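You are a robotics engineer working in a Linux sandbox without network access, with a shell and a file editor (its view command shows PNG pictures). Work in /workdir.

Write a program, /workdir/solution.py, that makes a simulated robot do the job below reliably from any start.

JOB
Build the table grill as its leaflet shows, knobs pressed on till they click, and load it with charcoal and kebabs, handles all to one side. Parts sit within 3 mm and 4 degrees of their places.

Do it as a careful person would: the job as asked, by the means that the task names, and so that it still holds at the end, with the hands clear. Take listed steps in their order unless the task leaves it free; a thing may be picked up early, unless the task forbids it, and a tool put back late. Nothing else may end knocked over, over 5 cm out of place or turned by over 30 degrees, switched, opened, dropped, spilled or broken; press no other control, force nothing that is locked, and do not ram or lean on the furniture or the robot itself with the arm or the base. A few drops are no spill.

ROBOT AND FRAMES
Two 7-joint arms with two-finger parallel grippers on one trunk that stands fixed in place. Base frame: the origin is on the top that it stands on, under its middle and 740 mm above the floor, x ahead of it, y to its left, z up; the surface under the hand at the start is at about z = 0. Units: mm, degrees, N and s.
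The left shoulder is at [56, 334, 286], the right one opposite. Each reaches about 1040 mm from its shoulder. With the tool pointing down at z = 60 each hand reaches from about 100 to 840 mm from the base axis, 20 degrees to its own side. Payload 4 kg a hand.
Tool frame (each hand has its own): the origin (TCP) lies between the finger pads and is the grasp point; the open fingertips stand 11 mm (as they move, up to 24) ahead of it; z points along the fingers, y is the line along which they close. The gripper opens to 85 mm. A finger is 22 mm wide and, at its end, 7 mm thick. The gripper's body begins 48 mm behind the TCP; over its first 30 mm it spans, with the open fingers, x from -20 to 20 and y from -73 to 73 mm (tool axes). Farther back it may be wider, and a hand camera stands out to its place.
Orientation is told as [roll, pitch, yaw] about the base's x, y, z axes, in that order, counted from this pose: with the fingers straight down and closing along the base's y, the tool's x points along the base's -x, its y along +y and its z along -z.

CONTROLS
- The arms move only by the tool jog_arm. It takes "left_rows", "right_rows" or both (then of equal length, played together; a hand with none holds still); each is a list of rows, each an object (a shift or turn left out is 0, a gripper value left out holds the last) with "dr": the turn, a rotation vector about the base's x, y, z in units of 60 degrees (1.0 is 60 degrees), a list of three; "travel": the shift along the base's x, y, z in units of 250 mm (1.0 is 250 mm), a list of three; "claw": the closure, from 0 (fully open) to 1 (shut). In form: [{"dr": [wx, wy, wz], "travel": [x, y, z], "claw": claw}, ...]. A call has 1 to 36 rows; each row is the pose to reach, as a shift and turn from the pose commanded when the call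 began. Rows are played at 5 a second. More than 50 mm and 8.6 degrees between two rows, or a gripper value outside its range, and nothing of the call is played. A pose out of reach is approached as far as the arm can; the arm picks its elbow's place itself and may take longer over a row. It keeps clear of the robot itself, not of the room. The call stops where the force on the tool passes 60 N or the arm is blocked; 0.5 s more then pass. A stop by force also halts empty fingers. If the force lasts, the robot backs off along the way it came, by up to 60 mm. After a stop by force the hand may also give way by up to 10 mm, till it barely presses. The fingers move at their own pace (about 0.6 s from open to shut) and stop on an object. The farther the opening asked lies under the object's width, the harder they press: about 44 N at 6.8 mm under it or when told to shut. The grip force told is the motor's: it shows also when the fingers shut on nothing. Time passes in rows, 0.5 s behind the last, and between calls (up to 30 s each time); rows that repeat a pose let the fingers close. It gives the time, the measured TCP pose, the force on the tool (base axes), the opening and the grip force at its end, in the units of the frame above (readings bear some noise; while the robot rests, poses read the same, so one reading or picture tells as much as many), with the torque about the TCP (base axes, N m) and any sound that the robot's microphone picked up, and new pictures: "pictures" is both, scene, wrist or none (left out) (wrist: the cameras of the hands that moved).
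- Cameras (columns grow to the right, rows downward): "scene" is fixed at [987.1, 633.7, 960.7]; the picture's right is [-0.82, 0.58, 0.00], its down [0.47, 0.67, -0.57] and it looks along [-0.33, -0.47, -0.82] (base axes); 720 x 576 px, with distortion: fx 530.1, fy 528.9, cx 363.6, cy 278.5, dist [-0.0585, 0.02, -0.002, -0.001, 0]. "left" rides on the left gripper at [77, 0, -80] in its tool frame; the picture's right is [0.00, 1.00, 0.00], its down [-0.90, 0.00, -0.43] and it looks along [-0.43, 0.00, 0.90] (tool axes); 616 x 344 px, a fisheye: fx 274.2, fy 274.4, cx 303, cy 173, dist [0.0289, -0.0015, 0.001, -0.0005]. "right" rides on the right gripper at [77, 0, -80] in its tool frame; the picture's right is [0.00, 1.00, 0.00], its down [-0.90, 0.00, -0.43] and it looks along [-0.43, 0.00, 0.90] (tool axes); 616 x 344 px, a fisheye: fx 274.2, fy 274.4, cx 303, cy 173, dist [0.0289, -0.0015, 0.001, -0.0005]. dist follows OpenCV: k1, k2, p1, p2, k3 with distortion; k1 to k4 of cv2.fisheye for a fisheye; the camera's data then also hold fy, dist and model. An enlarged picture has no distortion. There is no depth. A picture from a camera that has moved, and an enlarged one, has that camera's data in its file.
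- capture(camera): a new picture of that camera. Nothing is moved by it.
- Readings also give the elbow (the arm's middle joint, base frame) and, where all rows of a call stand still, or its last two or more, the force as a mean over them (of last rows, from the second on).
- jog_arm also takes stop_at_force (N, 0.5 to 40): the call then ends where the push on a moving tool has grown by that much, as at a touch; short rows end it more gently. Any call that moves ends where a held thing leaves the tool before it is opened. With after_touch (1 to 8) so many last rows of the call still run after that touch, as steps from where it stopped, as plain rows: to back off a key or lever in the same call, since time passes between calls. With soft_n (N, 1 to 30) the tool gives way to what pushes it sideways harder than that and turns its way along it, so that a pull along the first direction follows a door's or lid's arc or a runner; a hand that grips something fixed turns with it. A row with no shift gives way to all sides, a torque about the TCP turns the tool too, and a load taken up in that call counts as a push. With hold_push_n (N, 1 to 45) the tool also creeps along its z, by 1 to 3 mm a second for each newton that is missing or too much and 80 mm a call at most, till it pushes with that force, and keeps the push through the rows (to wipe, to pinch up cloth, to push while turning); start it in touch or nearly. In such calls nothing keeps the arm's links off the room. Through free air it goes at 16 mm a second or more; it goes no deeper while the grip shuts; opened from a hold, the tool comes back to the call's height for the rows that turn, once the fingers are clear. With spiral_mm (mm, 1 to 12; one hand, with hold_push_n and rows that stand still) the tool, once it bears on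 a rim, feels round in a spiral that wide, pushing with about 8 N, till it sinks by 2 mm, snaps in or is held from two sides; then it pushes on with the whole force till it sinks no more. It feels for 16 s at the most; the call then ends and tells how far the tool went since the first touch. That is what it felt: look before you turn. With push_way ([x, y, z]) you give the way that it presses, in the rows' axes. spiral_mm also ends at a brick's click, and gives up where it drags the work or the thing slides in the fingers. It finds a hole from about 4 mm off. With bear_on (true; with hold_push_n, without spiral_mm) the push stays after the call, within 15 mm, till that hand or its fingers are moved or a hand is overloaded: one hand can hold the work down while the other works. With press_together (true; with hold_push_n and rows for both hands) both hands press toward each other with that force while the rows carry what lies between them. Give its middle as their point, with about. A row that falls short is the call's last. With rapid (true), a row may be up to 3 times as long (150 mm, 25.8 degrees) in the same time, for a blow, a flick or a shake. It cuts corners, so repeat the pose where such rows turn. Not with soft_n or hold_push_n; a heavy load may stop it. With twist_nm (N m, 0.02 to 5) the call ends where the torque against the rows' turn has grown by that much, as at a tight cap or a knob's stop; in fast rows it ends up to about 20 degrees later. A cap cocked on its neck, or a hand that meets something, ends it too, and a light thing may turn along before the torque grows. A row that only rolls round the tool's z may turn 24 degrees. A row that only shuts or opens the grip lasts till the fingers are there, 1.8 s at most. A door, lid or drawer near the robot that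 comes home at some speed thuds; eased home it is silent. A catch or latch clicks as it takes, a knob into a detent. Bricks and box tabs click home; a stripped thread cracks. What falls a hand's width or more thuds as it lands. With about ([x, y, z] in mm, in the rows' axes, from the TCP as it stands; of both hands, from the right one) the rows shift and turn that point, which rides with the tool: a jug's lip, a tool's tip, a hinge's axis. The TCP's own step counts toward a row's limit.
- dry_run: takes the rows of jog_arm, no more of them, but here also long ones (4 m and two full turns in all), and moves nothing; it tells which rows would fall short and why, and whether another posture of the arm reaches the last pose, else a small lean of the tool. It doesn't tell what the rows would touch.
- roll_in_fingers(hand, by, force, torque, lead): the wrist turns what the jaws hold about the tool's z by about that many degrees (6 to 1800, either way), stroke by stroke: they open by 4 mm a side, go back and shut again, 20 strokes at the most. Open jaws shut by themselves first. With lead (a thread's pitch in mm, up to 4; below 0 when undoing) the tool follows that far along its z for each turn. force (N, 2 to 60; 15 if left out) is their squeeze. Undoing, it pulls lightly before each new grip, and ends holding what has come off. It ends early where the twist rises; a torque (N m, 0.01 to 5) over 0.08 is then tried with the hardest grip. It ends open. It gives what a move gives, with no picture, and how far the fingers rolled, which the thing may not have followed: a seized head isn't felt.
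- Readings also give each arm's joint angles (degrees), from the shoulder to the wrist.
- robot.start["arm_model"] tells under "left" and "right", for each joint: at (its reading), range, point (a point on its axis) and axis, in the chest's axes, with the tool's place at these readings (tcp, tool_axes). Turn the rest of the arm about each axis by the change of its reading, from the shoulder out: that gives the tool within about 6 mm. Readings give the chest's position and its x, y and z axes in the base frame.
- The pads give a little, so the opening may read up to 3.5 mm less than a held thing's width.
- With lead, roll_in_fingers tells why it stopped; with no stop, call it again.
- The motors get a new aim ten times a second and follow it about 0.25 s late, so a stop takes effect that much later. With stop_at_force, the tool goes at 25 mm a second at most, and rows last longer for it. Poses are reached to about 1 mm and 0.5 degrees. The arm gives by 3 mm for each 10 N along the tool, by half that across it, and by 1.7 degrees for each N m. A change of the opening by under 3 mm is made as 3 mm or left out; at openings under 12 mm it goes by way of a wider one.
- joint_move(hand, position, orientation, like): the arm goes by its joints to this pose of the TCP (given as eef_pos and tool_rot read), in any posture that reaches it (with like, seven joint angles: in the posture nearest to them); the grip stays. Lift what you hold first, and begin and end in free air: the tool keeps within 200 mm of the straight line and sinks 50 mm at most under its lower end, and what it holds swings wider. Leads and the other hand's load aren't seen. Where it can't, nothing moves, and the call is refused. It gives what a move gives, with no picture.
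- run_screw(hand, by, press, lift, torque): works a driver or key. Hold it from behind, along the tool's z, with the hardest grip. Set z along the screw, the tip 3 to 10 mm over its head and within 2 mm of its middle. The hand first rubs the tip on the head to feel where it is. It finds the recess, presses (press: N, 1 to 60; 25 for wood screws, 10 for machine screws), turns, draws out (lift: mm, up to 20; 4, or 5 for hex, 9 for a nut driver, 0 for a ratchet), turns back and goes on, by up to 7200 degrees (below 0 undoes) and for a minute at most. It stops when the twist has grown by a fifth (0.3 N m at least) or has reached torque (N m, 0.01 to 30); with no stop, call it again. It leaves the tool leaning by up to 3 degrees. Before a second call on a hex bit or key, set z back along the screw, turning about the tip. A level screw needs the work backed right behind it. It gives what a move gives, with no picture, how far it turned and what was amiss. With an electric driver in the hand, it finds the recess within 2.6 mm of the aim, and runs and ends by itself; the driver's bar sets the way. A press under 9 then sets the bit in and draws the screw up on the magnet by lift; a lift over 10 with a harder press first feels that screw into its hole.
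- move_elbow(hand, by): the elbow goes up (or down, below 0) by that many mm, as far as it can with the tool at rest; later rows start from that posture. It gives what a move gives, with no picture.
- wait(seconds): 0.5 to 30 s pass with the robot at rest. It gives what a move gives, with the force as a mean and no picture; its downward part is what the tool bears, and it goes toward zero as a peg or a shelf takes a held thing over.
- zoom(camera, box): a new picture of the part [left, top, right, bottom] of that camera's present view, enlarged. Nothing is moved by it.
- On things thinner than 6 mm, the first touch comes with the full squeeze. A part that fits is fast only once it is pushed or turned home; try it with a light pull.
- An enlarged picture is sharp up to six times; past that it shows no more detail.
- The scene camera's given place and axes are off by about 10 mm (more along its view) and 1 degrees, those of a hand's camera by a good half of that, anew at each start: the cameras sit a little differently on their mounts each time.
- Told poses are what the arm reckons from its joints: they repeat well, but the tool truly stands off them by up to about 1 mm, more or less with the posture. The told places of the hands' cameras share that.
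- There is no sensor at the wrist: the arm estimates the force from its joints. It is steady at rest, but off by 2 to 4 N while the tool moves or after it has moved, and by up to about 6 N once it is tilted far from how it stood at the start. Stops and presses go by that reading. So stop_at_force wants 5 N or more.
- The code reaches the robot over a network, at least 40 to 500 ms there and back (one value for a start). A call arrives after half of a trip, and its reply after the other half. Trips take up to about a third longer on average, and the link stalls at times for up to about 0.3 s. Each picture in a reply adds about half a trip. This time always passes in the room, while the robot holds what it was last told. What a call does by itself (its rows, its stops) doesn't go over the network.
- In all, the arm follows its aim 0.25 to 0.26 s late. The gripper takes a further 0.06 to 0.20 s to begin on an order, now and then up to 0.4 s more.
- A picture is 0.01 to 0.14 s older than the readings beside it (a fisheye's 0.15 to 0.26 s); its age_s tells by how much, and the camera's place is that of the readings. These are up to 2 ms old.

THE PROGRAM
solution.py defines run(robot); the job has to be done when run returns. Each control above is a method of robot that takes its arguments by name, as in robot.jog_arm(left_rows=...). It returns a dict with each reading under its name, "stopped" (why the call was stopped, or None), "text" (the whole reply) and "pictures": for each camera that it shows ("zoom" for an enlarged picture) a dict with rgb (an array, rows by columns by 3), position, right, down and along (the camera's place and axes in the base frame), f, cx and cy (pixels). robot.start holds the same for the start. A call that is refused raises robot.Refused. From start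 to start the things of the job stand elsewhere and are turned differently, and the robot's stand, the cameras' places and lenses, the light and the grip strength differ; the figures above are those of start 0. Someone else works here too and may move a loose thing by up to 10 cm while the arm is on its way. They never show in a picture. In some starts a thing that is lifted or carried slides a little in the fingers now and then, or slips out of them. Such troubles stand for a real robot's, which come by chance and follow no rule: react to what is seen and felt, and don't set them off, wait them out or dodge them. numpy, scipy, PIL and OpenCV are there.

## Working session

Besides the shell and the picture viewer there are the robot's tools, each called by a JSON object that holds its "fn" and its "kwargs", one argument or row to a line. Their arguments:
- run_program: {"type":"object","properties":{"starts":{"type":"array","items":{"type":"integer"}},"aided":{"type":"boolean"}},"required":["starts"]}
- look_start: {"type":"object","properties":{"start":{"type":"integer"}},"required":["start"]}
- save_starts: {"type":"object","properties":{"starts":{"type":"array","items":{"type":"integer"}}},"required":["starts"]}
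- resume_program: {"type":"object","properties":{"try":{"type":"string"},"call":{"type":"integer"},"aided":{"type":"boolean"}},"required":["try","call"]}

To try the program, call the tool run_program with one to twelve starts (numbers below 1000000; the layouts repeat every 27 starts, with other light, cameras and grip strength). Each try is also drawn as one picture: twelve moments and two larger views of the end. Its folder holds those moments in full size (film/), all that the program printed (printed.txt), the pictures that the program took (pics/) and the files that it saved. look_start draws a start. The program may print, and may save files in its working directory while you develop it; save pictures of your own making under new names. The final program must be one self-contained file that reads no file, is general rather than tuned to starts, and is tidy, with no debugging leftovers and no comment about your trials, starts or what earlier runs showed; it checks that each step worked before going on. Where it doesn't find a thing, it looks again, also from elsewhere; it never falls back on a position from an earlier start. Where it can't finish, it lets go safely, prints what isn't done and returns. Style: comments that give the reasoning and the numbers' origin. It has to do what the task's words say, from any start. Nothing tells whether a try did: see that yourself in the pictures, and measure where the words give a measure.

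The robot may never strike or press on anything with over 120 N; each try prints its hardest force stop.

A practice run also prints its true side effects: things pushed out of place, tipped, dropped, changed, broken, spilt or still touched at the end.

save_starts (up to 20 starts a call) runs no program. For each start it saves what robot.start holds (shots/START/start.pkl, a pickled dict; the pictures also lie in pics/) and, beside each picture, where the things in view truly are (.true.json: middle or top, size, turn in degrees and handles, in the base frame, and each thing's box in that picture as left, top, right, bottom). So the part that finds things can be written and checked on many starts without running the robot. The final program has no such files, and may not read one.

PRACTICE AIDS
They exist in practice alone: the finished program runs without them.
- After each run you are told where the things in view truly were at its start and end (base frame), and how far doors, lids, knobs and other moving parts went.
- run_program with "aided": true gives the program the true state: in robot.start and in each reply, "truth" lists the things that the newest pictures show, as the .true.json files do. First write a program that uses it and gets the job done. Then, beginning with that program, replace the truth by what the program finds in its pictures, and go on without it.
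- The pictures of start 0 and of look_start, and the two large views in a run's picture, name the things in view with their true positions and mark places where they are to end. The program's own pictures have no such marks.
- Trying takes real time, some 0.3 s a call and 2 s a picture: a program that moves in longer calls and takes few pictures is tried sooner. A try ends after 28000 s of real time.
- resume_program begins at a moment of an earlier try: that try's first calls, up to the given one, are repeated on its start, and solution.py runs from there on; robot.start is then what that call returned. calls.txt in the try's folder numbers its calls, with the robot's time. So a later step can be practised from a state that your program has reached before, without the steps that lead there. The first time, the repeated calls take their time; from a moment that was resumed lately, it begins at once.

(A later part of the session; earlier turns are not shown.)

View /workdir/view/v.png

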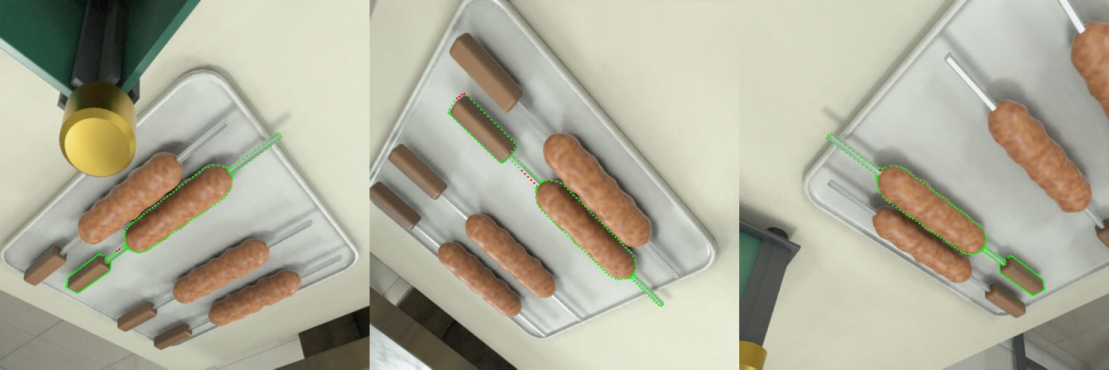

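```bash
cd /workdir; ls; cat src/i_plan.py
```

```text
ba0.py
ba1.py
build.py
calib.pkl
dev
dev.py
devfit.py
dv.py
ed.py
ev.sh
explib.py
last.py
lg.sh
lint.py
mock.py
pics
press.py
resume.sh
runs
sheet.py
shots
solution.py
src
src_v1
src_v2
src_v3
src_v4
src_v5
st.py
start0
t1.py
t10.py
t11.py
t12.py
t13.py
t14.py
t15.py
t16.py
t17.py
t18.py
t19.py
t2.py
t20.py
t21.py
t22.py
t23.py
t24.py
t25.py
t26.py
t27.py
t28.py
t29.py
t3.py
t30.py
t31.py
t32.py
t4.py
t40.py
t41.py
t42.py
t5.py
t50.py
t51.py
t52.py
t53.py
t54.py
t6.py
t60.py
t61.py
t62.py
t63.py
t64.py
t65.py
t66.py
t67.py
t68.py
t7.py
t70.py
t71.py
t72.py
t73.py
t74.py
t75.py
t76.py
t77.py
t8.py
t80.py
t81.py
t82.py
t83.py
t9.py
tab.py
tr.py
tri.py
tt.py
view
xs.py


# ----------------------------------------------------------------------------
# Planning: which hand takes which part, by which grip, to which seat.
# ----------------------------------------------------------------------------
# The leaflet's steps in their order, with each part's seat in the frame's axes.
# The grate stands in the pan, the briquettes lie across the grate, and a
# skewer lies in a notch of each long wall.
SEATS = {
    "pan": [pose(z=PLATE_TOP)],
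    "grate": [pose(z=32)],
    "long wall": [pose(0, s * PIN_Y, PLATE_TOP) for s in (-1, 1)],
    "short wall": [pose(s * PIN_X, 0, PLATE_TOP, 90) for s in (-1, 1)],
    "knob": [pose(a * PIN_X, b * PIN_Y, POST_TOP) for a in (-1, 1) for b in (-1, 1)],
    "briquette": [pose(u, 0, 42.5, 90) for u in (-84, -42, 0, 42, 84)],
    "kebab": [pose(u, 0, PLATE_TOP + WALL_HEIGHT - NOTCH_DEPTH - 10, 90) for u in NOTCHES],
}
HOVER = 60.0  # above a grip: the fingers are clear of the part, and the camera sees it


@functools.lru_cache(maxsize=None)
def turns(kind):
    """The turns after which a part is the same."""
    yaws = range(0, 360, {"knob": 30, "kebab": 360}.get(kind, 180))
    rolls, middle = range(0, 360, 60 if kind == "briquette" else 360), pose(z=SHAPES[kind].middle[2])
    return [middle @ turn(x=roll) @ pose(yaw=yaw) @ inverse(middle) for roll in rolls for yaw in yaws]


def clear_of_grill(kind, seat):
    """How far above its seat a part is clear of the pins, or of the knobs on them."""
    return PIN_TOP + (20 if kind in ("briquette", "kebab") else 12) - seat[2, 3]


class Grip:
    """The tool's pose in a part's frame. With the part resting on the table, the pads close on
    the spot (x, y), between the heights low and top, leaning about their closing line so that
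    they still lie flat. Doubt is the cost of a hold that is less sure."""

    def __init__(self, spot, yaw, lean, low, top, width, opening, parting, shut=0.0, doubt=0.0, rest=pose()):
        self.width, self.opening, self.parting, self.shut, self.doubt = width, opening, parting, shut, doubt
        axes, a = pose(yaw=yaw) @ DOWN @ turn(y=lean), np.radians(abs(lean))
        height = low + tips_ahead(width) * np.cos(a) + PAD_HALF * np.sin(a)  # of the TCP
        middle = (low + top) / 2
        tcp = np.array([*spot, middle]) - (height - middle) / np.cos(a) * axes[:3, 2]
        self.tool = inverse(rest) @ shifted(axes, tcp)

    def suits(self, shape):
        """Whether the open gripper and its camera stay off the part itself."""
        points = apply(self.tool, np.r_[gripper(self.opening).points, CAMERA_HOUSING.points])
        return shape.distance(points, 10).min() > 1


def grips(spot, yaws, *sizes, most_lean=36, **more):
    return [Grip(spot, yaw, lean, *sizes, **more) for yaw in yaws for lean in range(-most_lean, most_lean + 1, 6)]


def rim_grips(half_width, *sizes):
    """A tray is held by the middle of its long rim, or off the middle if that is crowded."""
    return [grip for x in (0, -60, 60) for grip in grips((x, half_width), (0, 180), *sizes, doubt=abs(x) / 20)]


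# Low, top, the part's width, the opening to take it and the opening to let it go.
GRIPS = {
    "pan": rim_grips(47.2, 8.5, 20, 1.6, 22, 14),  # any lower, a finger lands on a rail
    "grate": rim_grips(46.5, 12, 26, 3, 22, 15),
    "long wall": grips((0, 0), (0,), 68, 90, 3, 22, 15),
    "short wall": grips((0, 0), (0,), 68, 90, 3, 22, 15),
    # A knob on its side is stood up by leaning one way to take it and the other way to seat it.
    "knob": grips((0, 0), (0,), 3, 18, 25, 42, 37, most_lean=54),
    # The walls leave the knuckles room for 59 only. One that lies nearer a wall has to be taken higher up.
    "briquette": [grip for low, doubt in ((13, 0), (21, 3), (24, 6))
                  for grip in grips((0, 0), (90,), low, 28, 54, 72, 59, doubt=doubt)],
    # From about 30 N on a kebab is squashed, even by its handle, and under 9 N it droops.
    # The jaws press it with 3.5 N for each mm that the opening lies under its width.
    "kebab": [grip for x in (100, 110) for grip in grips((x, 0), (0, 180), 3, 18, 14, 32, 22, 8.5, doubt=x / 10 - 10)],
}
# These grips can't seat a part, but can bring it to a better place or turn it on its side.
SPARE_GRIPS = {
    "briquette": ([grip for x in (0, -13, 13)
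                   for grip in grips((x, 0), (0,), 4, 24, 33, 50, 45, doubt=1 + abs(x) / 10)]
                  + grips((0, 0), (0,), 32, 50, 33, 50, 45, most_lean=54, doubt=4, rest=BRIQUETTE_ON_END)),
    "knob": (grips((0, 0), (0,), 3, 18, 25, 42, 37, most_lean=54, rest=KNOB_ON_TOP)
             + grips((0, 0), (0, 180), 4, 21, 25, 42, 37, most_lean=24, rest=KNOB_ON_SIDE)
             + grips((0, 0), (90, 270), 4, 21, 18, 34, 30, most_lean=12, rest=KNOB_ON_SIDE)),
}


def any_way_round(rest, yaws):
    """A knob that has rolled against something leaves the fingers little choice. It is stubby
    enough to be held any way round, if need be by two points of its rims."""
    for yaw, lean in itertools.product(yaws, range(-36, 37, 12)):
        width = np.ptp(apply(pose(yaw=-yaw) @ rest, SHAPES["knob"].corners)[:, 1])
        yield Grip((0, 0), yaw, lean, 4, 18, width, round(width + 9), round(width + 9), rest=rest)


LAST_GRIPS = {"knob": [*any_way_round(KNOB_ON_SIDE, range(0, 360, 10)),
                       *any_way_round(KNOB_ON_TOP, (0, 10, 20)), *any_way_round(pose(), (0, 10, 20))]}


class Option:
    """One end of a move: a part or a seat, the symmetric turn it is taken in, and its cost."""

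    def __init__(self, cost, item, turned):
        self.cost, self.item, self.turned = cost, item, turned


class Move:
    def __init__(self, hand, grip, pick, place):
        self.hand, self.grip, self.pick, self.place = hand, grip, pick, place
        idle = apart(hand.pose, PARKED[hand.side])[0] < 20
        self.cost = grip.doubt + pick.cost + place.cost + 0.4 * idle


def cheapest(options):
    return min((o for o in options if o and o.cost < np.inf), key=lambda o: o.cost, default=None)


class Planner:
    """Options are tabled by way of holding, that is by (hand, grip)."""

    def __init__(self, bench, kind):
        self.bench, self.kind = bench, kind
        self.ways = self.ways_of(GRIPS)

    def ways_of(self, table):
        return [(hand, grip) for grip in table.get(self.kind, []) if grip.suits(SHAPES[self.kind])
                for hand in self.bench.hands]

    def cost(self, room, T, gap, rise):
        """How hard a tool pose is, with a straight rise from it; infinite if it can't be had."""
        if T[2, 2] > -0.5 or (strain := max(room.hand.strain(T), room.hand.strain(backed(T, rise)))) > 1:
            return np.inf
        clearance = np.inf
        for z in (0, 15, 35, 60, 130):
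            if (clearance := min(clearance, room.clearance(backed(T, z), gap))) < 0.5:
                return np.inf
        # The hand's camera should see what is between the fingertips.
        blind = room.solids.hide(apply(T, [(0, 0, 10)]), (T @ MOUNT)[:3, 3])[0]
        return 2 * strain ** 2 + 4 / (clearance + 1) + (tilt_of(T) / 42) ** 2 + 1.5 * blind + self.bench.tried(T)

    def picks(self, ways, parts, *gone):
        """For each way of holding that allows one, the cheapest pick of one of the parts."""
        rooms = {(hand, part): self.bench.room(hand, part, *gone) for hand in self.bench.hands for part in parts}
        return {(hand, grip): option for hand, grip in ways if (option := cheapest(
            Option(self.cost(rooms[hand, part], part.pose @ turned @ grip.tool, self.bench.opening(grip, part), HOVER),
                   part, turned) for part in parts for turned in turns(self.kind)))}

    def places(self, ways, base, seat, rise, *gone):
        """The same for putting a part in a seat that is given in the axes of a base."""
        rooms = {hand: self.bench.room(hand, *gone) for hand in self.bench.hands}
        return {(hand, grip): option for hand, grip in ways if (option := cheapest(
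            Option(self.cost(rooms[hand], base @ seat @ turned @ grip.tool, grip.parting, rise), seat, turned)
            for turned in turns(self.kind)))}

    def on_frame(self, ways, seat, parts):
        return self.places(ways, self.bench.frame.pose, seat, clear_of_grill(self.kind, seat), *parts)

    @staticmethod
    def join(picks, places):
        return cheapest(Move(*way, picks[way], places[way]) for way in picks if way in places)

    def direct(self, parts, seats):
        """For each seat the cheapest move of one of the parts there, or None."""
        picks = self.picks(self.ways, parts)
        return [self.join(picks, self.on_frame(picks, seat, parts)) for seat in seats]

    def free_places(self, *gone):
        """Poses, in a random order, in which a part would rest on bare table with room round it."""
        shape, room = SHAPES[self.kind], self.bench.room(self.bench.hands[0], *gone)
        rests = [pose(), KNOB_ON_SIDE, KNOB_ON_TOP] if self.kind == "knob" else [] if "wall" in self.kind else [pose()]
        rng = np.random.default_rng(len(self.bench.failed))
        draws = rng.uniform((*REACHED_AREA[0], 0), (*REACHED_AREA[1], 360), (3000, 3))
        for (x, y, yaw), rest in zip(draws, itertools.cycle(rests)):
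            T = pose(x, y, 0, yaw) @ rest
            if self.bench.table.distance(apply(T, shape.box)).max() < 0 and room.clearance_of(shape, T) > 10:
                yield T

    def by_way_of_table(self, parts, seat):
        """A move to a free place on the table, from which a part can go on to a seat. Failing
        that, to one where it is nearer upright, or can be taken in more ways."""
        ways, onward = self.ways + self.ways_of(SPARE_GRIPS), self.on_frame(self.ways, seat, parts)
        picks = self.picks(ways, parts) or self.picks(self.ways_of(LAST_GRIPS), parts)
        gone = parts if len(parts) == 1 else []

        def moves():
            for T in itertools.islice(self.free_places(*gone), 300):
                if first := self.join(picks, self.places(picks, pose(), T, HOVER, *gone)):
                    then = self.picks(ways, [Part(self.kind, T)], *gone)
                    second = self.join(then, onward)
                    first.cost += second.cost if second else 30 - 10 * T[2, 2] - len(then) / 4
                    yield first

        return cheapest(itertools.islice(moves(), 30)) if picks and onward else None
```

```bash
cd /workdir; cat t83.py; cat src/c_models.py
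```

```text
import pickle,cv2,sys,numpy as np,subprocess,types
subprocess.run(['python','build.py']);src=open('solution.py').read();exec(src)
with open('runs/043_start108/trace.pkl','rb') as h: st=pickle.load(h)[2]
st['pictures']={k:{**p,'rgb':cv2.imdecode(p['rgb'],1)} for k,p in st['pictures'].items()}
rob=types.SimpleNamespace(start=st,Refused=Exception)
L=pickle.load(open('runs/043_start108/layout.pkl','rb'))
def trial(kind,idx,off,F):
    b=Bench(rob);b.parts=[Part(k,T) for k,T in L['parts'] if k=='leaflet']+[Part('frame',F)]
    for k in SEATS:
        for i,s in enumerate(SEATS[k]):
            p=Part(k,F@s);p.seat=s;b.parts.append(p)
            if k==kind and i==idx: me=p
        if k==kind: break
    seat,me.seat=me.seat,None;me.pose=me.pose@off
    m=Planner(b,kind).direct([me],[seat])[0]
    return '%4.1f'%m.cost if m else '  --'
offs=[pose(),pose(x=3),pose(x=-3),pose(x=4),pose(x=5),pose(x=-7),pose(x=9),pose(y=3),pose(yaw=5),pose(3,2,yaw=-5),pose(yaw=10)]
for F in (pose(524,100,0,94),pose(508,102,0,180)):
  for kind,idx in ([('briquette',3),('briquette',0)] if len(sys.argv)>1 else [('pan',0),('grate',0),('long wall',0),('short wall',1),('briquette',3),('briquette',0),('kebab',1)]):
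    print('%-11s'%kind,idx,*[trial(kind,idx,o,F) for o in offs],flush=True)


# ----------------------------------------------------------------------------
# The parts, as measured in enlarged pictures. A part's frame has its origin
# under its middle, x along its length and z up.
# ----------------------------------------------------------------------------
def four_ways(*solids):
    return [s * [sx, sy, 1] for s in solids for sx in (-1, 1) for sy in (-1, 1)]


def rim(half_length, half_width, thick, zs):
    long = box((-half_length, half_length), (half_width - thick, half_width), zs)
    short = box((half_length - thick, half_length), (-half_width, half_width), zs)
    return [long, long * [1, -1, 1], short, short * [-1, 1, 1]]


def rounded_box(xs, ys, zs, bevel):
    spans = np.array([xs, ys, zs], float)
    return np.vstack([box(*(spans + np.outer(np.arange(3) != k, [bevel, -bevel]))) for k in range(3)])


def prism(outline, axis, ends):
    """An outline in the plane across an axis, drawn out along that axis."""
    return np.vstack([np.insert(np.array(outline, float), axis, e, 1) for e in ends])


PLATE_TOP, POST_TOP, PIN_TOP, KNOB_HEIGHT = 18.0, 109.0, 120.0, 18.0
PIN_X, PIN_Y = 125.0, 65.0  # the walls' middle planes cross at the pins
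WALL_HEIGHT, NOTCH_DEPTH, NOTCHES = 90.0, 12.0, (-75.0, -25.0, 25.0, 75.0)


def frame_shape():
    parts = [box((119, 132), (59, 72), (PLATE_TOP, POST_TOP)),
             lathe([(3, POST_TOP), (3, PIN_TOP - 1), (2, PIN_TOP)], (PIN_X, PIN_Y), 20)]
    for side in (-1, 1):
        # A slot is 4.3 mm wide, with a mouth of 8.5 mm, between cheeks 8 mm long.
        cheek = np.array([(6, PLATE_TOP), (2.15, PLATE_TOP), (2.15, POST_TOP - 2),
                          (4.25, POST_TOP), (6, POST_TOP)]) * [side, 1]
        parts += [prism(cheek + [PIN_Y, 0], 0, (111, 119)), prism(cheek + [PIN_X, 0], 1, (51, 59))]
    rails = [box((-80.5, 80.5), (50.4, 53.4), (PLATE_TOP, 21)),
             box((114.2, 117.2), (-30.3, 30.3), (PLATE_TOP, 21))]
    plate = box((-137, 137), (-77, 77), (16, PLATE_TOP))
    return Shape([plate, *rails, *(r * [-1, -1, 1] for r in rails), *four_ways(*parts)])


def off_corners(points, _):
    """The corners of pan and grate are round, unlike the boxes that stand for them."""
    return (np.abs(points[:, 0]) < 105) | (np.abs(points[:, 1]) < 41)


def wall_shape(length, notches):
    """A plate 3 mm thick; a notch is 16 mm wide at its top and 6 mm at its foot."""
    half, low = length / 2, WALL_HEIGHT - NOTCH_DEPTH if notches else WALL_HEIGHT
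    outlines = [[(-half, 0), (half, 0), (half, low), (-half, low)]]
    if notches:
        lefts = [(-half, -half)] + [(n + 3, n + 8) for n in notches]
        rights = [(n - 3, n - 8) for n in notches] + [(half, half)]
        outlines += [[(a, low), (b, WALL_HEIGHT), (d, WALL_HEIGHT), (c, low)]
                     for (a, b), (c, d) in zip(lefts, rights)]
    return Shape([prism(o, 1, (-1.5, 1.5)) for o in outlines], 1.5,
                 lambda p, t: (np.abs(t[:, 1]) > 0.5) | (np.round(p @ [1, 0, 1] / 1.5) % 2 == 0))


def kebab_shape():
    """The handle is at +x; the meat is centred on the origin, the skewer 12 mm up."""
    profile = [(4, -49.5), (9.8, -44), (12.2, -37.5), (12.2, 37.5), (9.8, 44), (4, 49.5)]
    shape = Shape([rounded_box((79, 126.5), (-7, 7), (6, 18), 1.2),
                   box((-87.5, 79), (-1.5, 1.5), (11.2, 12.8)),
                   lathe(profile)[:, [2, 0, 1]] + [0, 0, 12]], 3.0)
    shape.creased[:] = False  # all is rounded or thin, so only outlines show
    return shape


def knob_shape():
    """The chamfer and the hole for the pin tell its top from its bottom."""
    hole = lathe([(3.3, 0)], sides=20)
    return Shape([lathe([(12.5, 0), (12.5, 16.15), (10.65, KNOB_HEIGHT)], sides=32)],
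                 marks=[(p, q, -UP) for p, q in zip(hole, np.roll(hole, 1, 0))])


KNOB_ON_SIDE = pose(z=12.5) @ turn(y=90) @ pose(z=-KNOB_HEIGHT / 2)
KNOB_ON_TOP = pose(z=KNOB_HEIGHT) @ turn(y=180)
HEXAGON = [(16.5 * np.cos(a), 14.3 + 16.5 * np.sin(a)) for a in np.radians(range(0, 360, 60))]
BRIQUETTE_ON_END = pose(z=27) @ turn(y=90) @ pose(z=-14.3)
SHAPES = {
    "frame": frame_shape(),
    "pan": Shape(rim(112, 48, 1.6, (0, 20)) + [box((-112, 112), (-48, 48), (0, 1.6))], keep=off_corners),
    "grate": Shape(rim(112, 48, 3, (6, 26)) + [box((-112, 112), (-48, 48), (6, 10.5))], keep=off_corners),
    "long wall": wall_shape(235, NOTCHES),
    "short wall": wall_shape(116, ()),
    "knob": knob_shape(),
    "briquette": Shape([prism(HEXAGON, 0, (-27, 27))], 2.0),
    "kebab": kebab_shape(),
    "rack": Shape([box((-85, 85), (-83, 83), (0, 10)), box((-60, 60), (-72, 72), (10, 24))], 20.0),
    "tray": Shape(rim(115, 115, 5, (0, 10)) + [box((-115, 115), (-115, 115), (0, 3))], 20.0),
    # An A3 sheet leans at 60 degrees on a wedge. Its origin is the middle of its foot.
    "leaflet": Shape([prism([(0, 0), (-148.5, 257), (-148.5, 0)], 1, (-210, 210))], 8.0,
                     lambda p, t: p @ [257, 0, 148.5] > -100),
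}

# ----------------------------------------------------------------------------
# The gripper, in the tool's frame.
# ----------------------------------------------------------------------------
DOWN = np.diag([-1.0, 1.0, -1.0, 1.0])  # the tool at roll, pitch and yaw 0
FULL_GAP, PAD_THICK, PAD_HALF = 85.0, 6.6, 11.0
# The hand camera as drawn: at [77, 0, -80], leaning 25.5 degrees toward the fingers.
MOUNT = pose(77, 0, -80) @ turn(y=-25.5) @ turn(z=90)


def tips_ahead(gap):
    """How far the fingertips stand ahead of the TCP; they swing out as they close."""
    return np.interp(gap, (0, 17, 34, 47, 59, 72, 85), (24.2, 24.2, 23.5, 21.9, 19.6, 16.1, 11.4))


def pads(gap):
    tip, r = tips_ahead(gap), 4.9
    arc = [(PAD_HALF - r + r * np.cos(a), tip - r + r * np.sin(a)) for a in np.radians(range(0, 91, 15))]
    outline = [(s * x, z) for x, z in arc + [(PAD_HALF, tip - 37.2)] for s in (-1, 1)]
    return [prism(outline, 1, (s * gap / 2, s * (gap / 2 + PAD_THICK))) for s in (-1, 1)]


@functools.lru_cache(maxsize=None)
def gripper(gap):
    """The gripper's envelope at a whole number of mm of opening, from side views of it."""
    tip, half = tips_ahead(gap), gap / 2
    knuckle_y = np.interp(gap, (0, 25, 58, 85), (61, 64, 69, 73))
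    knuckle_z = np.interp(gap, (0, 25, 58, 85), (-61, -68, -76, -85))
    finger = [box((-8, 8), (half + PAD_THICK, half + 12), (tip - 38, tip - 6)),
              prism([(half + 2, tip - 37), (half + 18, tip - 37), (half + 31, tip - 46),
                     (knuckle_y, knuckle_z), (knuckle_y - 5, knuckle_z - 8), (42, -90), (8, -80)], 0, (-19.5, 19.5))]
    body = [box((-19, 19), (-42, 42), (-100, -48)), lathe([(40, -150), (40, -98)], sides=8),
            box((-55, -33), (-17, 17), (-119, -81)), box((35, 80), (-47, 47), (-165, -135))]
    return Shape(pads(gap) + finger + [f * [1, -1, 1] for f in finger] + body, 6.0)


# The hand camera's own housing can touch things, but never stands in its view.
CAMERA_HOUSING = Shape([box((62, 98), (-15, 15), (-115, -76))], 6.0)
```

```bash
cd /workdir; cat src/j_job.py
```

```text
# ----------------------------------------------------------------------------
# The job.
# ----------------------------------------------------------------------------
PATIENCE = 10  # moves and troubles in a row that may pass with no further part seated


class Job:
    def __init__(self, robot):
        self.robot, self.bench = robot, Bench(robot)
        self.survey = Survey(self.bench)
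        self.seats, self.steps = dict(SEATS), list(SEATS)  # the steps that are left
        self.in_work = None  # the part that was last reached for
        self.setbacks = 0  # since the last progress
        self.aim_off = {}  # for a hand that has missed a seat since then, the shift that makes up for it

    def free_seats(self, kind):
        return [s for s in self.seats[kind] if not any(p.seat is s for p in self.bench.parts)]

    # --- measuring ---
    def close_pictures(self, hand, part, place):
        """The hand's picture of a part and the grill round its place, and the scene camera's."""
        frame = self.bench.frame
        margin = 45 if part.kind == "briquette" else 25  # so that the nearest walls show
        x, y, z = part.corners(place).T
        near = box((x.min() - margin, x.max() + margin), (y.min() - margin, y.max() + margin), (z.min(), POST_TOP))
        return [self.bench.picture(hand, np.r_[part.corners(), apply(frame.pose, near)]),
                self.bench.picture(None, np.r_[part.corners(), frame.corners()])]

    def measure(self, pictures, part, shift, angle, hand=None):
        """Fit a part and the frame together, as they stand in the first of some pictures.

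        The part may be off by a shift and an angle, in the hand that holds it or else
        on the frame. False if it isn't there."""
        bench, frame = self.bench, self.bench.frame
        pivot = hand and hand.pose @ pose(z=15)  # the middle of where the pads press
        # Seen from above, the walls hide most of the frame, and their tops stand in for it.
        marks = [(frame, frame.shape)] + [(p, p.shape.above(60)) for p in bench.parts if p.seat is not None
                                          and "wall" in p.kind and part.kind in ("briquette", "kebab")]
        for spread in (1.0, 0.3):
            unknowns = Unknowns()
            frame_move = unknowns.add(np.array([2, 2, 0.6]) * spread, np.array([0.1, 0.1, 0.5]) * spread)
            part_move = unknowns.add(np.array(shift) * spread, np.array(angle) * spread)

            def on_frame(thing):
                within = inverse(frame.pose) @ thing.pose
                return lambda x: frame.pose @ frame_move(x) @ within

            def place(x, unmoved=on_frame(part)):
                return pivot @ part_move(x) @ inverse(pivot) @ part.pose if hand else unmoved(x) @ part_move(x)

            sights = []
            for picture in pictures:
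                error = unknowns.add(0 if picture is pictures[0] else 1.5, 0)
                sights.append(seen_by(picture, part.shape, place, bench.screens(part), error))
                sights += [seen_by(picture, shape, on_frame(mark), bench.screens(mark), error) for mark, shape in marks]
            fit = Fit(sights, unknowns.sigma, 3000)
            of_part = sights[::len(marks) + 1]
            if fit.support_of([s for s in sights if s not in of_part]) < 0.5:
                raise Trouble("the frame isn't where it was")
            if fit.support_of(of_part) < 0.5:
                return False
            part.pose = place(fit.x)
            bench.move_frame(frame.pose @ frame_move(fit.x))
        return True

    def measure_droop(self, pictures, hand):
        """The grate is heavy, and if it slides toward the fingertips it droops about them.
        Returns that angle, to the nearest 5 degrees."""
        part, tips = hand.load, hand.pose @ pose(z=tips_ahead(0))
        held, screens = inverse(tips) @ hand.pose @ inverse(part.grip.tool), self.bench.screens(part)

        def merit(T):
            return fit_part(Part(part.kind, T), pictures, screens, (3, 1, 2), (1.5, 2, 0.5), own_axes=True).merit()

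        poses = {a: tips @ turn(x=a * np.sign(held[1, 3])) @ pose(z=min(a, 6)) @ held for a in range(0, 26, 5)}
        angle, part.pose = max(poses.items(), key=lambda item: merit(item[1]))
        return angle

    def sits_in(self, part, place):
        """The job allows 3 mm and 4 degrees. Some of that is left for the measuring, unless
        seating the part anew hasn't helped. Its height is measured less well, and only tells
        whether it rests on something else."""
        share, shift = 0.77 if self.setbacks < 4 else 0.95, part.off(place)
        return np.hypot(*shift[:2]) < 3 * share and abs(shift[2]) < 4 and apart(part.pose, place)[1] < 4 * share

    def check(self, pictures, part):
        """Measure a part on the grill, and note the seat that it sits in. False if it isn't seen."""
        part.seat = None
        if not self.measure(pictures, part, (1.5, 1.5, 0.7), (0.8, 0.8, 2)):
            return False
        for seat, turned in itertools.product(self.free_seats(part.kind), turns(part.kind)):
            if self.sits_in(part, self.bench.frame.pose @ seat @ turned):
                part.seat = seat
        return True

    def review(self, kind):
        """Check all parts of a kind that are on the grill, from three sides. For a knob
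        only its click counts."""
        parts = [p for p in self.bench.all(kind) if self.bench.on_grill(p) and kind != "knob"]
        if parts:
            pictures, _ = self.bench.look_closely(parts, self.bench.frame)
            for part in parts:
                if not self.check(pictures, part):
                    self.in_work = part
                    raise Trouble(f"a {kind} isn't in its place")

    # --- picking ---
    def locate(self, hand, part):
        """Fit a part that lies before the hand. Returns how far its corners were off."""
        before, found = part.corners(), copy.copy(part)
        fit = fit_lying(found, [self.bench.picture(hand, before)], self.bench.screens(part), 4)
        if fit.count < 8:
            return 0.0  # hidden from here; the grip will tell
        if fit.support < 0.6 or fit.support_across() < 0.35:
            raise Trouble(f"a {part.kind} isn't where it was")
        part.pose = found.pose
        return np.linalg.norm(part.corners() - before, axis=1).max()

    def pick(self, hand, grip, part):
        opening = self.bench.opening(grip, part)
        self.bench.go(hand, backed(part.pose @ grip.tool, HOVER), opening)
        # A part that is far off may have been caught on the move, and is looked at again.
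        if not any(self.locate(hand, part) < 6 for _ in range(3)):
            raise Trouble(f"a {part.kind} doesn't lie still")
        at = part.pose @ grip.tool
        if not hand.play([backed(at, HOVER - 10), at, at], stop_at_force=TOUCH):
            raise Trouble(f"the fingers met something over a {part.kind}")
        if self.locate(hand, part) > 5:
            raise Trouble(f"a {part.kind} has moved from between the fingers")
        hand.set_gap(grip.shut)
        if not hand.grips(grip.width):
            hand.set_gap(opening)
            raise Trouble(f"the fingers missed a {part.kind}")
        part.home, part.grip = part.pose, grip
        # Held by one rim, the grate may droop by 20 degrees over its width of 96 mm.
        hand.load, hand.hold, hand.sag = part, inverse(grip.tool), 35 if part.kind == "grate" else 7

    # --- placing ---
    def lower(self, hand, T):
        """Feel down to a pose with a part. Returns how far above it the hand came to rest."""
        hand.feel_down(raised(T, -1))
        if not hand.grips(hand.load.grip.width):
            raise Trouble(f"a {hand.load.kind} has slipped out of the fingers")
        return hand.pose[2, 3] - T[2, 3]

    def let_go(self, hand, rise):
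        grip, hand.load = hand.load.grip, None
        hand.set_gap(grip.parting)
        if not hand.travel([backed(hand.pose, rise)]):
            raise Trouble("the hand didn't come free")

    def set_down(self, hand, place):
        part, at = hand.load, place @ inverse(hand.hold)
        self.bench.go(hand, raised(at, HOVER))
        self.lower(hand, at)
        self.let_go(hand, HOVER)
        part.pose = place

    def lower_onto_seat(self, hand, place, rise, aside, slack):
        """Aim a held part at its place, or a little aside of it, and lower it. False if it
        stops short by more than the slack."""
        bench, part = self.bench, hand.load
        bench.go(hand, raised(bench.frame.pose @ place @ inverse(hand.hold), rise))
        pictures = self.close_pictures(hand, part, place)
        droop = self.measure_droop(pictures, hand) if part.kind == "grate" else 0
        # The pads fix a part across them; along them it can slide and swivel.
        if not any(self.measure(pictures, part, (3 * k, 0.4 + droop / 10, 3 * k), (1 + droop / 5, 4 * k, 0.7), hand)
                   for k in (1, 3)):
            raise Trouble(f"a {part.kind} is no longer in the fingers as it was")
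        hand.hold = inverse(hand.pose) @ part.pose
        at = bench.frame.pose @ place @ inverse(hand.hold)
        at = shifted(at, aside[0] * np.cross(at[:3, 1], -UP) + aside[1] * at[:3, 1] + self.aim_off.get(hand, 0))
        if not hand.travel([raised(at, rise - 5)]):
            raise Trouble(f"the {hand.side} arm was {hand.stopped}")
        # A part that is stopped by a mouth's edge often slips in with that stop, so it is lowered twice.
        # A drooping one wouldn't bear another lift; it is left where it rests, and checked there.
        return any(self.lower(hand, at) < (20 if droop else slack) for _ in range(2))

    def press_home(self, hand, knob):
        """Press a knob till it clicks, with the shut fingertips; in the grip it would slide."""
        hand.set_gap(0)
        room, (lean, yaw) = self.bench.room(hand, knob), lean_and_yaw(hand.pose)
        for share in (0, 0.25, 0.5, 0.75, 1):  # as upright as the reach and the room allow
            T = tool_at((0, 0, 0), yaw, share * lean)
            tips = apply(T, np.vstack(pads(0)))
            lowest = tips[tips[:, 2] < tips[:, 2].min() + 1].mean(0)
            at = shifted(T, apply(knob.pose, (0, 0, KNOB_HEIGHT)) - lowest)
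            if hand.strain(raised(at, 30)) < 0.6 and room.clearance(at, 0) > 10:
                break
        for push in (35, 45, 45):  # a push fit takes up to 45 N
            hand.travel([raised(at, 20), raised(at, 8)])
            hand.play([raised(at, -6)], stop_at_force=TOUCH)
            # The arm spreads under the push. Unless the tool gives way to that, the
            # knob is pushed sideways too, and jams on its pin.
            hand.play([hand.aim] * 8, hold_push_n=push, push_way=[0, 0, -1], soft_n=3)
            hand.travel([raised(hand.pose, HOVER)])
            if "snap" in hand.heard:
                return
        raise Trouble("a knob doesn't click")

    def seat(self, hand, seat, place):
        bench, part, hand.heard = self.bench, hand.load, ""
        # The aim is least sure along the tool's x, which the hand's camera sees foreshortened.
        for tries, aside in enumerate(((0, 0), (1.1, 0), (-1.1, 0), (0, 0), (0, 1), (0, -1))):
            # A part that misses is caught 8 mm or more too high; only pan and grate can rest on something
            # lower. Heights are measured to 3 mm, so after three tries the check has the last word.
            slack = 2.8 if part.kind in ("pan", "grate") and tries < 3 else 6.5
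            if self.lower_onto_seat(hand, place, clear_of_grill(part.kind, seat), aside, slack):
                break
        else:
            raise Trouble(f"a {part.kind} doesn't go into its place")
        self.let_go(hand, 30 if part.kind == "knob" else HOVER)
        part.pose = bench.frame.pose @ place
        if part.kind == "knob":
            self.press_home(hand, part)
            part.seat = seat
        elif not self.check(self.close_pictures(hand, part, place), part) or part.seat is None:
            self.review(part.kind)
            # A small miss is partly the arm's own error, which would come again, and partly the measure's.
            miss = part.off(bench.frame.pose @ place) * LEVEL
            if part.seat is None and np.linalg.norm(miss) < 5:
                self.aim_off[hand] = self.aim_off.get(hand, 0) - miss / 2

    # --- the steps ---
    def choose_handle_side(self, planner, kebabs):
        """The handles may point to either side; take the one that the arms manage better."""
        self.seats["kebab"] = min(([seat @ pose(yaw=yaw) for seat in SEATS["kebab"]] for yaw in (0, 180)),
                                  key=lambda seats: sum(m.cost if m else 20 for m in planner.direct(kebabs, seats)))

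    def move_one(self, kind):
        """Bring a loose part of a kind to a seat, or nearer to that."""
        bench, planner = self.bench, Planner(self.bench, kind)
        loose = [p for p in bench.all(kind) if p.seat is None]
        if not loose:
            raise Trouble(f"a {kind} isn't to be seen")
        if kind == "kebab" and len(self.free_seats(kind)) == len(NOTCHES):
            self.choose_handle_side(planner, loose)
        # A part that lies astray on the grill would be in the others' way, so it comes first.
        loose, seats = [p for p in loose if bench.on_grill(p)][:1] or loose, self.free_seats(kind)
        # The hardest seat gets the first choice of parts.
        direct = max(filter(None, planner.direct(loose, seats)), key=lambda m: m.cost, default=None)
        move = direct or planner.by_way_of_table(loose, seats[0])
        if move is None:
            self.in_work = loose[0]  # it may have been seen wrongly
            raise Trouble(f"no hand can bring a {kind} to its place")
        part = self.in_work = move.pick.item
        part.pose, place = part.pose @ move.pick.turned, move.place.item @ move.place.turned
        try:
            self.pick(move.hand, move.grip, part)
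            if direct:
                self.seat(move.hand, move.place.item, place)
            else:
                self.set_down(move.hand, place)
        except Trouble:
            bench.failed.append(move.hand.pose)
            raise

    def free_hands(self):
        """Put back what is still held, and lift the hands over all that may have fallen."""
        for hand in self.bench.hands:
            part = hand.load
            if part and hand.grips(part.grip.width):
                hand.sag = np.ptp(part.shape.box, 0).max() / 3  # it may have swivelled
                self.set_down(hand, part.home)
            elif part:
                hand.load, part.pose = None, part.home
            hand.travel([hand.drawn_in(raised(hand.aim, max(0, 190 - hand.aim[2, 3])))])

    def recover(self):
        kind = self.steps[0]
        self.free_hands()
        self.survey.look_again(self.in_work, kind, self.free_seats(kind))
        self.in_work = None
        if any(p.seat is None and self.bench.on_grill(p) for p in self.bench.all(kind)):
            self.review(kind)

    def advance(self):
        kind = self.steps[0]
        if self.free_seats(kind):
            self.move_one(kind)
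        else:
            if kind in ("briquette", "kebab"):  # they lie loose, so one may have shifted another
                self.review(kind)
            if not self.free_seats(kind):
                self.steps.pop(0)

    def work(self):
        progress, lost = 0, False
        while self.steps and self.setbacks < PATIENCE:
            self.setbacks += 1
            try:
                if not self.survey.done:
                    self.survey.first_look()
                elif lost:
                    self.recover()
                lost = False
                self.advance()
            except (Trouble, self.robot.Refused) as trouble:
                print("Trouble:", str(trouble).split(";")[0])
                lost = True
            reached = sum(p.seat is not None for p in self.bench.parts) + len(SEATS) - len(self.steps)
            if reached > progress:
                progress, self.setbacks, self.aim_off, self.bench.failed = reached, 0, {}, []

    def withdraw(self):
        """End with the hands empty and clear. A part that can't be put back is lowered where it is."""
        for _ in range(3):
            try:
                self.free_hands()
                return self.bench.park(*self.bench.hands)
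            except (Trouble, self.robot.Refused):
                for hand in filter(lambda h: h.load, self.bench.hands):
                    hand.feel_down(raised(hand.pose, -hand.load.corners()[:, 2].min()))
                    hand.set_gap(hand.load.grip.parting)


def run(robot):
    job = Job(robot)
    try:
        job.work()
    except Exception as error:  # whatever it is, the hands still have to let go safely
        print("Stopped by an error:", repr(error))
    job.withdraw()
    print("Not done: " + ", ".join(f"{len(job.free_seats(kind))} x {kind}" for kind in job.steps)
          if job.steps else "The grill is built and loaded.")
```

```bash
cd /workdir; cat src/g_bench.py
```

```text
# ----------------------------------------------------------------------------
# What the robot knows of the table, and how it moves over it.
# ----------------------------------------------------------------------------
ROOM_WALL = Solids.of([box((-200, 1200), (-700, -425), (0, 1200))])  # along the table's right edge
# High and to its own side, a hand is out of the other's way and the scene camera's view of the grill.
PARKED = {"left": tool_at((390, 440, 350), 90), "right": tool_at((390, -270, 350), -90)}


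class Trouble(Exception):
    """Something isn't as expected, and the table has to be looked over again."""


class Part:
    def __init__(self, kind, T):
        self.kind, self.shape, self.pose = kind, SHAPES[kind], T
        self.seat = None  # once it sits on the frame
        self.home, self.grip = None, None  # where and how it was last taken up

    @property
    def middle(self):
        return apply(self.pose, self.shape.middle)

    def off(self, T):
        """How far its middle is from where it would be at the pose T."""
        return self.middle - apply(T, self.shape.middle)

    def corners(self, T=None):
        return apply(self.pose if T is None else T, self.shape.box)

    def samples(self):
        """Some forty points of its edges."""
        return apply(self.pose, self.shape.points[::1 + len(self.shape.points) // 40])

    def overlaps(self, other):
        """Whether the middle of one lies in the other's box."""
        return any(Solids.of([a.corners()]).distance(b.middle[None])[0] < 8 for a, b in ((self, other), (other, self)))


class Room:
    """The obstacles for one hand."""

    def __init__(self, hand, parts, solids):
        self.hand = hand
        self.solids = sum((p.shape.bulk.at(p.pose) for p in parts), solids)
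        self.corners = np.vstack([apply(p.pose, p.shape.bulk_corners) for p in parts] + [np.zeros((1, 3))])

    def clearance(self, T, gap):
        """How far the gripper and its arm stay from things; negative if they would meet the table."""
        body = gripper(round(gap))
        local = np.r_[body.points, CAMERA_HOUSING.points]
        points = apply(T, local)
        if np.any(points[:, 2] < np.where(local[:, 2] < -20, 10, 1.5)):  # only the fingers may come near it
            return -1.0
        axes = np.vstack([np.linspace(a, b, 8) for a, b in self.hand.links(T)[1:]])
        return min(self.solids.distance(points, 25).min(),
                   body.distance(apply(inverse(T), self.corners), 25).min(),
                   self.solids.distance(axes, 80).min() - Hand.LINK_RADIUS)

    def clearance_of(self, shape, T, most=30):
        """How far a part at the pose T stays from things."""
        return min(self.solids.distance(apply(T, shape.points[::3]), most).min(),
                   shape.bulk.distance(apply(inverse(T), self.corners), most).min())

    def risk(self, poses, gap):
        """How closely a path shaves things. The arm cuts corners by some 10 mm, and a load sags."""
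        risk, load, margin = 0.0, self.hand.load, 18 + self.hand.sag
        for T in poses:
            risk += max(0, 18 - self.clearance(T, gap)) ** 2
            if load:
                T = T @ self.hand.hold
                risk += (margin - min(self.clearance_of(load.shape, T, margin), *load.corners(T)[:, 2])) ** 2
        return risk


class Bench:
    def __init__(self, robot):
        self.hands = [Hand(robot, "left"), Hand(robot, "right")]
        self.scene = Camera(robot, "scene")
        self.scene.lens.robot = self.robot_solids()
        self.parts = []
        self.holders = []  # the rack and the tray, which matter only as obstacles
        self.table = Solids()  # the space over what is surely table top
        self.failed = []  # the tool poses at which something failed since the last progress

    def robot_solids(self):
        return self.hands[0].solids() + self.hands[1].solids()

    def all(self, kind):
        return [p for p in self.parts if p.kind == kind]

    @property
    def frame(self):
        return self.all("frame")[0]

    def on_grill(self, part):
        x, y, z = apply(inverse(self.frame.pose), part.middle)
        return abs(x) < PIN_X + 10 and abs(y) < PIN_Y + 10 and z > PLATE_TOP

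    def opening(self, grip, part):
        """How wide to open for a part; on the grill there is little room."""
        return grip.parting if self.on_grill(part) else grip.opening

    def move_frame(self, T):
        """What sits on the frame goes with it."""
        change = T @ inverse(self.frame.pose)
        for part in self.parts:
            if part.kind == "frame" or part.seat is not None:
                part.pose = change @ part.pose

    def screens(self, *but):
        return sum((p.shape.at(p.pose) for p in self.parts if p not in but), Solids())

    def cover(self, kind, *but):
        """The frame doesn't count among the things of a tone, as parts of any tone lie on it."""
        unlike = [p for p in self.parts if p.kind in ("frame", "leaflet") or LOOKS[p.kind].tone != LOOKS[kind].tone]
        return Cover(self.screens(*but), self.screens(*but, *unlike).grown(2))

    def other(self, hand):
        return self.hands[hand is self.hands[0]]

    def room(self, hand, *but, berth=55, wall=ROOM_WALL):
        """The elbows' places are known only roughly, so the other arm gets a wide berth."""
        other = self.other(hand)
        parts = [p for p in self.parts if p not in but and p is not hand.load]
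        return Room(hand, parts + self.holders, other.solids(PARKED[other.side]).grown(berth) + wall)

    def tried(self, T):
        """About 1 for each failure near a tool pose, so that the next try goes another way."""
        return sum(np.exp(-np.sum((apart(T, other) / np.array([100, 30])) ** 2)) for other in self.failed)

    # --- moving ---
    def route(self, hand, end, gap):
        """Straight up, across no lower than the height that clears everything, and straight down."""
        room, start = self.room(hand, berth=15, wall=Solids()), hand.aim  # no height would clear the room's wall
        best = None
        for height in min(start[2, 3], end[2, 3]) + np.arange(0, 420, 20):
            over_start, over_end = (raised(T, max(height - T[2, 3], 0)) for T in (start, end))
            up, down = hand.drawn_in(over_start), hand.drawn_in(over_end)
            across = [up, *hand.sweep(up, down)]
            if best and max(hand.posture(T)[1] for T in across) > hand.BEND + 3:
                break
            midway = [a @ twist(difference(a, b) / 2) for a, b in zip(across, across[1:])]
            risk = room.risk(across + midway, max(gap, hand.gap))
            if best is None or risk < best[0] - 10:
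                rise = [hand.drawn_in(T) for T in straight(start, over_start)]
                sink = [hand.drawn_in(T) for T in straight(over_end, end)]
                # The arm follows late and so cuts corners, unless their poses are repeated.
                best = risk, rise, [*across, down, *sink[:-1], end]
            if risk < 10:
                break
        return best[1:]

    def go(self, hand, end, gap=None):
        """Take a hand to a pose through free air, after parking the other one."""
        self.park(self.other(hand))
        if hand.wound_up and not hand.load:
            self.park(hand)
        self.drive(hand, end, gap)

    def park(self, *hands):
        for hand in hands:
            if apart(hand.pose, PARKED[hand.side])[0] > 20:
                self.drive(hand, PARKED[hand.side], None)
            hand.unwind_shoulder()

    def drive(self, hand, end, gap):
        def travel(poses):
            if not hand.travel(poses, gap):
                self.failed.append(end)
                if "upper arm" in hand.stopped:
                    hand.raise_elbow()
                raise Trouble(f"the {hand.side} arm was {hand.stopped}")

        rise, onward = self.route(hand, end, hand.gap if gap is None else gap)
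        if hand.elbow_fault(hand.angles, rise + onward) > 25:
            travel(rise)
            hand.swing_elbow(onward)
            rise = []
        travel(rise + onward)

    # --- looking ---
    def picture(self, hand=None, points=None):
        """A picture by a hand's camera or the scene's, enlarged on the points if there are any."""
        if hand:
            picture = hand.camera.take(hand.pose @ hand.camera.mount, points)
            hand.refine(picture)
        else:
            picture = self.scene.take(self.scene.lens.told, points)
        picture.robot = self.robot_solids()
        return picture

    def view(self, hand, target, roll, distance):
        """Point a hand at a target from a distance, leaning it as far as its reach needs."""
        outward = unit((target - hand.shoulder) * LEVEL)
        for lean in range(0, 46, 5):
            T = tool_at(target, hand.bearing(target) + roll, np.cross(outward, UP) * lean) @ pose(z=-distance)
            if hand.span(T) < hand.SPAN - 20 and hand.posture(T)[1] < hand.BEND - 5:
                break
        self.go(hand, hand.drawn_in(T), FULL_GAP)

    def viewpoints(self, hand, parts, distance):
        """Three tool poses, aslant and far apart, from which little hides some parts."""
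        points = np.vstack([p.samples() for p in parts])
        room, screens, options = self.room(hand), self.screens(*parts), []
        leans = [apply(pose(yaw=yaw), (lean, 0, 0)) for lean in (12, 30) for yaw in range(0, 360, 45)]
        for yaw, lean in itertools.product(range(0, 360, 45), leans):
            T = tool_at(points.mean(0), yaw, lean) @ pose(z=-distance)
            if hand.strain(T) < 0.7 and room.clearance(T, FULL_GAP) > 20:
                eye = (T @ MOUNT)[:3, 3]
                worth = (1 - screens.hide(points, eye).mean()) / (1 + self.tried(T))
                options.append((T, unit(eye - points.mean(0)), worth))
        poses, sides = [], [UP]
        for _ in range(min(3, len(options))):
            T, side, _ = max(options, key=lambda o: o[2] ** 2 * np.linalg.norm(o[1] - sides, axis=1).min())
            poses.append(T)
            sides.append(side)
        return sorted(poses, key=lambda T: hand.posture(T)[2], reverse=hand.roll > 180)

    def look_closely(self, parts, *also):
        """Enlarged pictures of some parts from three sides, and the wide ones from there."""
        window = np.vstack([p.corners() for p in (*parts, *also)])
        hand = min(self.hands, key=lambda h: np.linalg.norm(h.shoulder - window.mean(0)))
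        close, wide = [], []
        for T in self.viewpoints(hand, parts, 120 + np.ptp(window, 0).max() / 2):
            self.go(hand, T, FULL_GAP)
            close.append(self.picture(hand, bounding_box(np.r_[window - 15, window + 15])))
            wide.append(self.picture(hand))
        return close, wide
```

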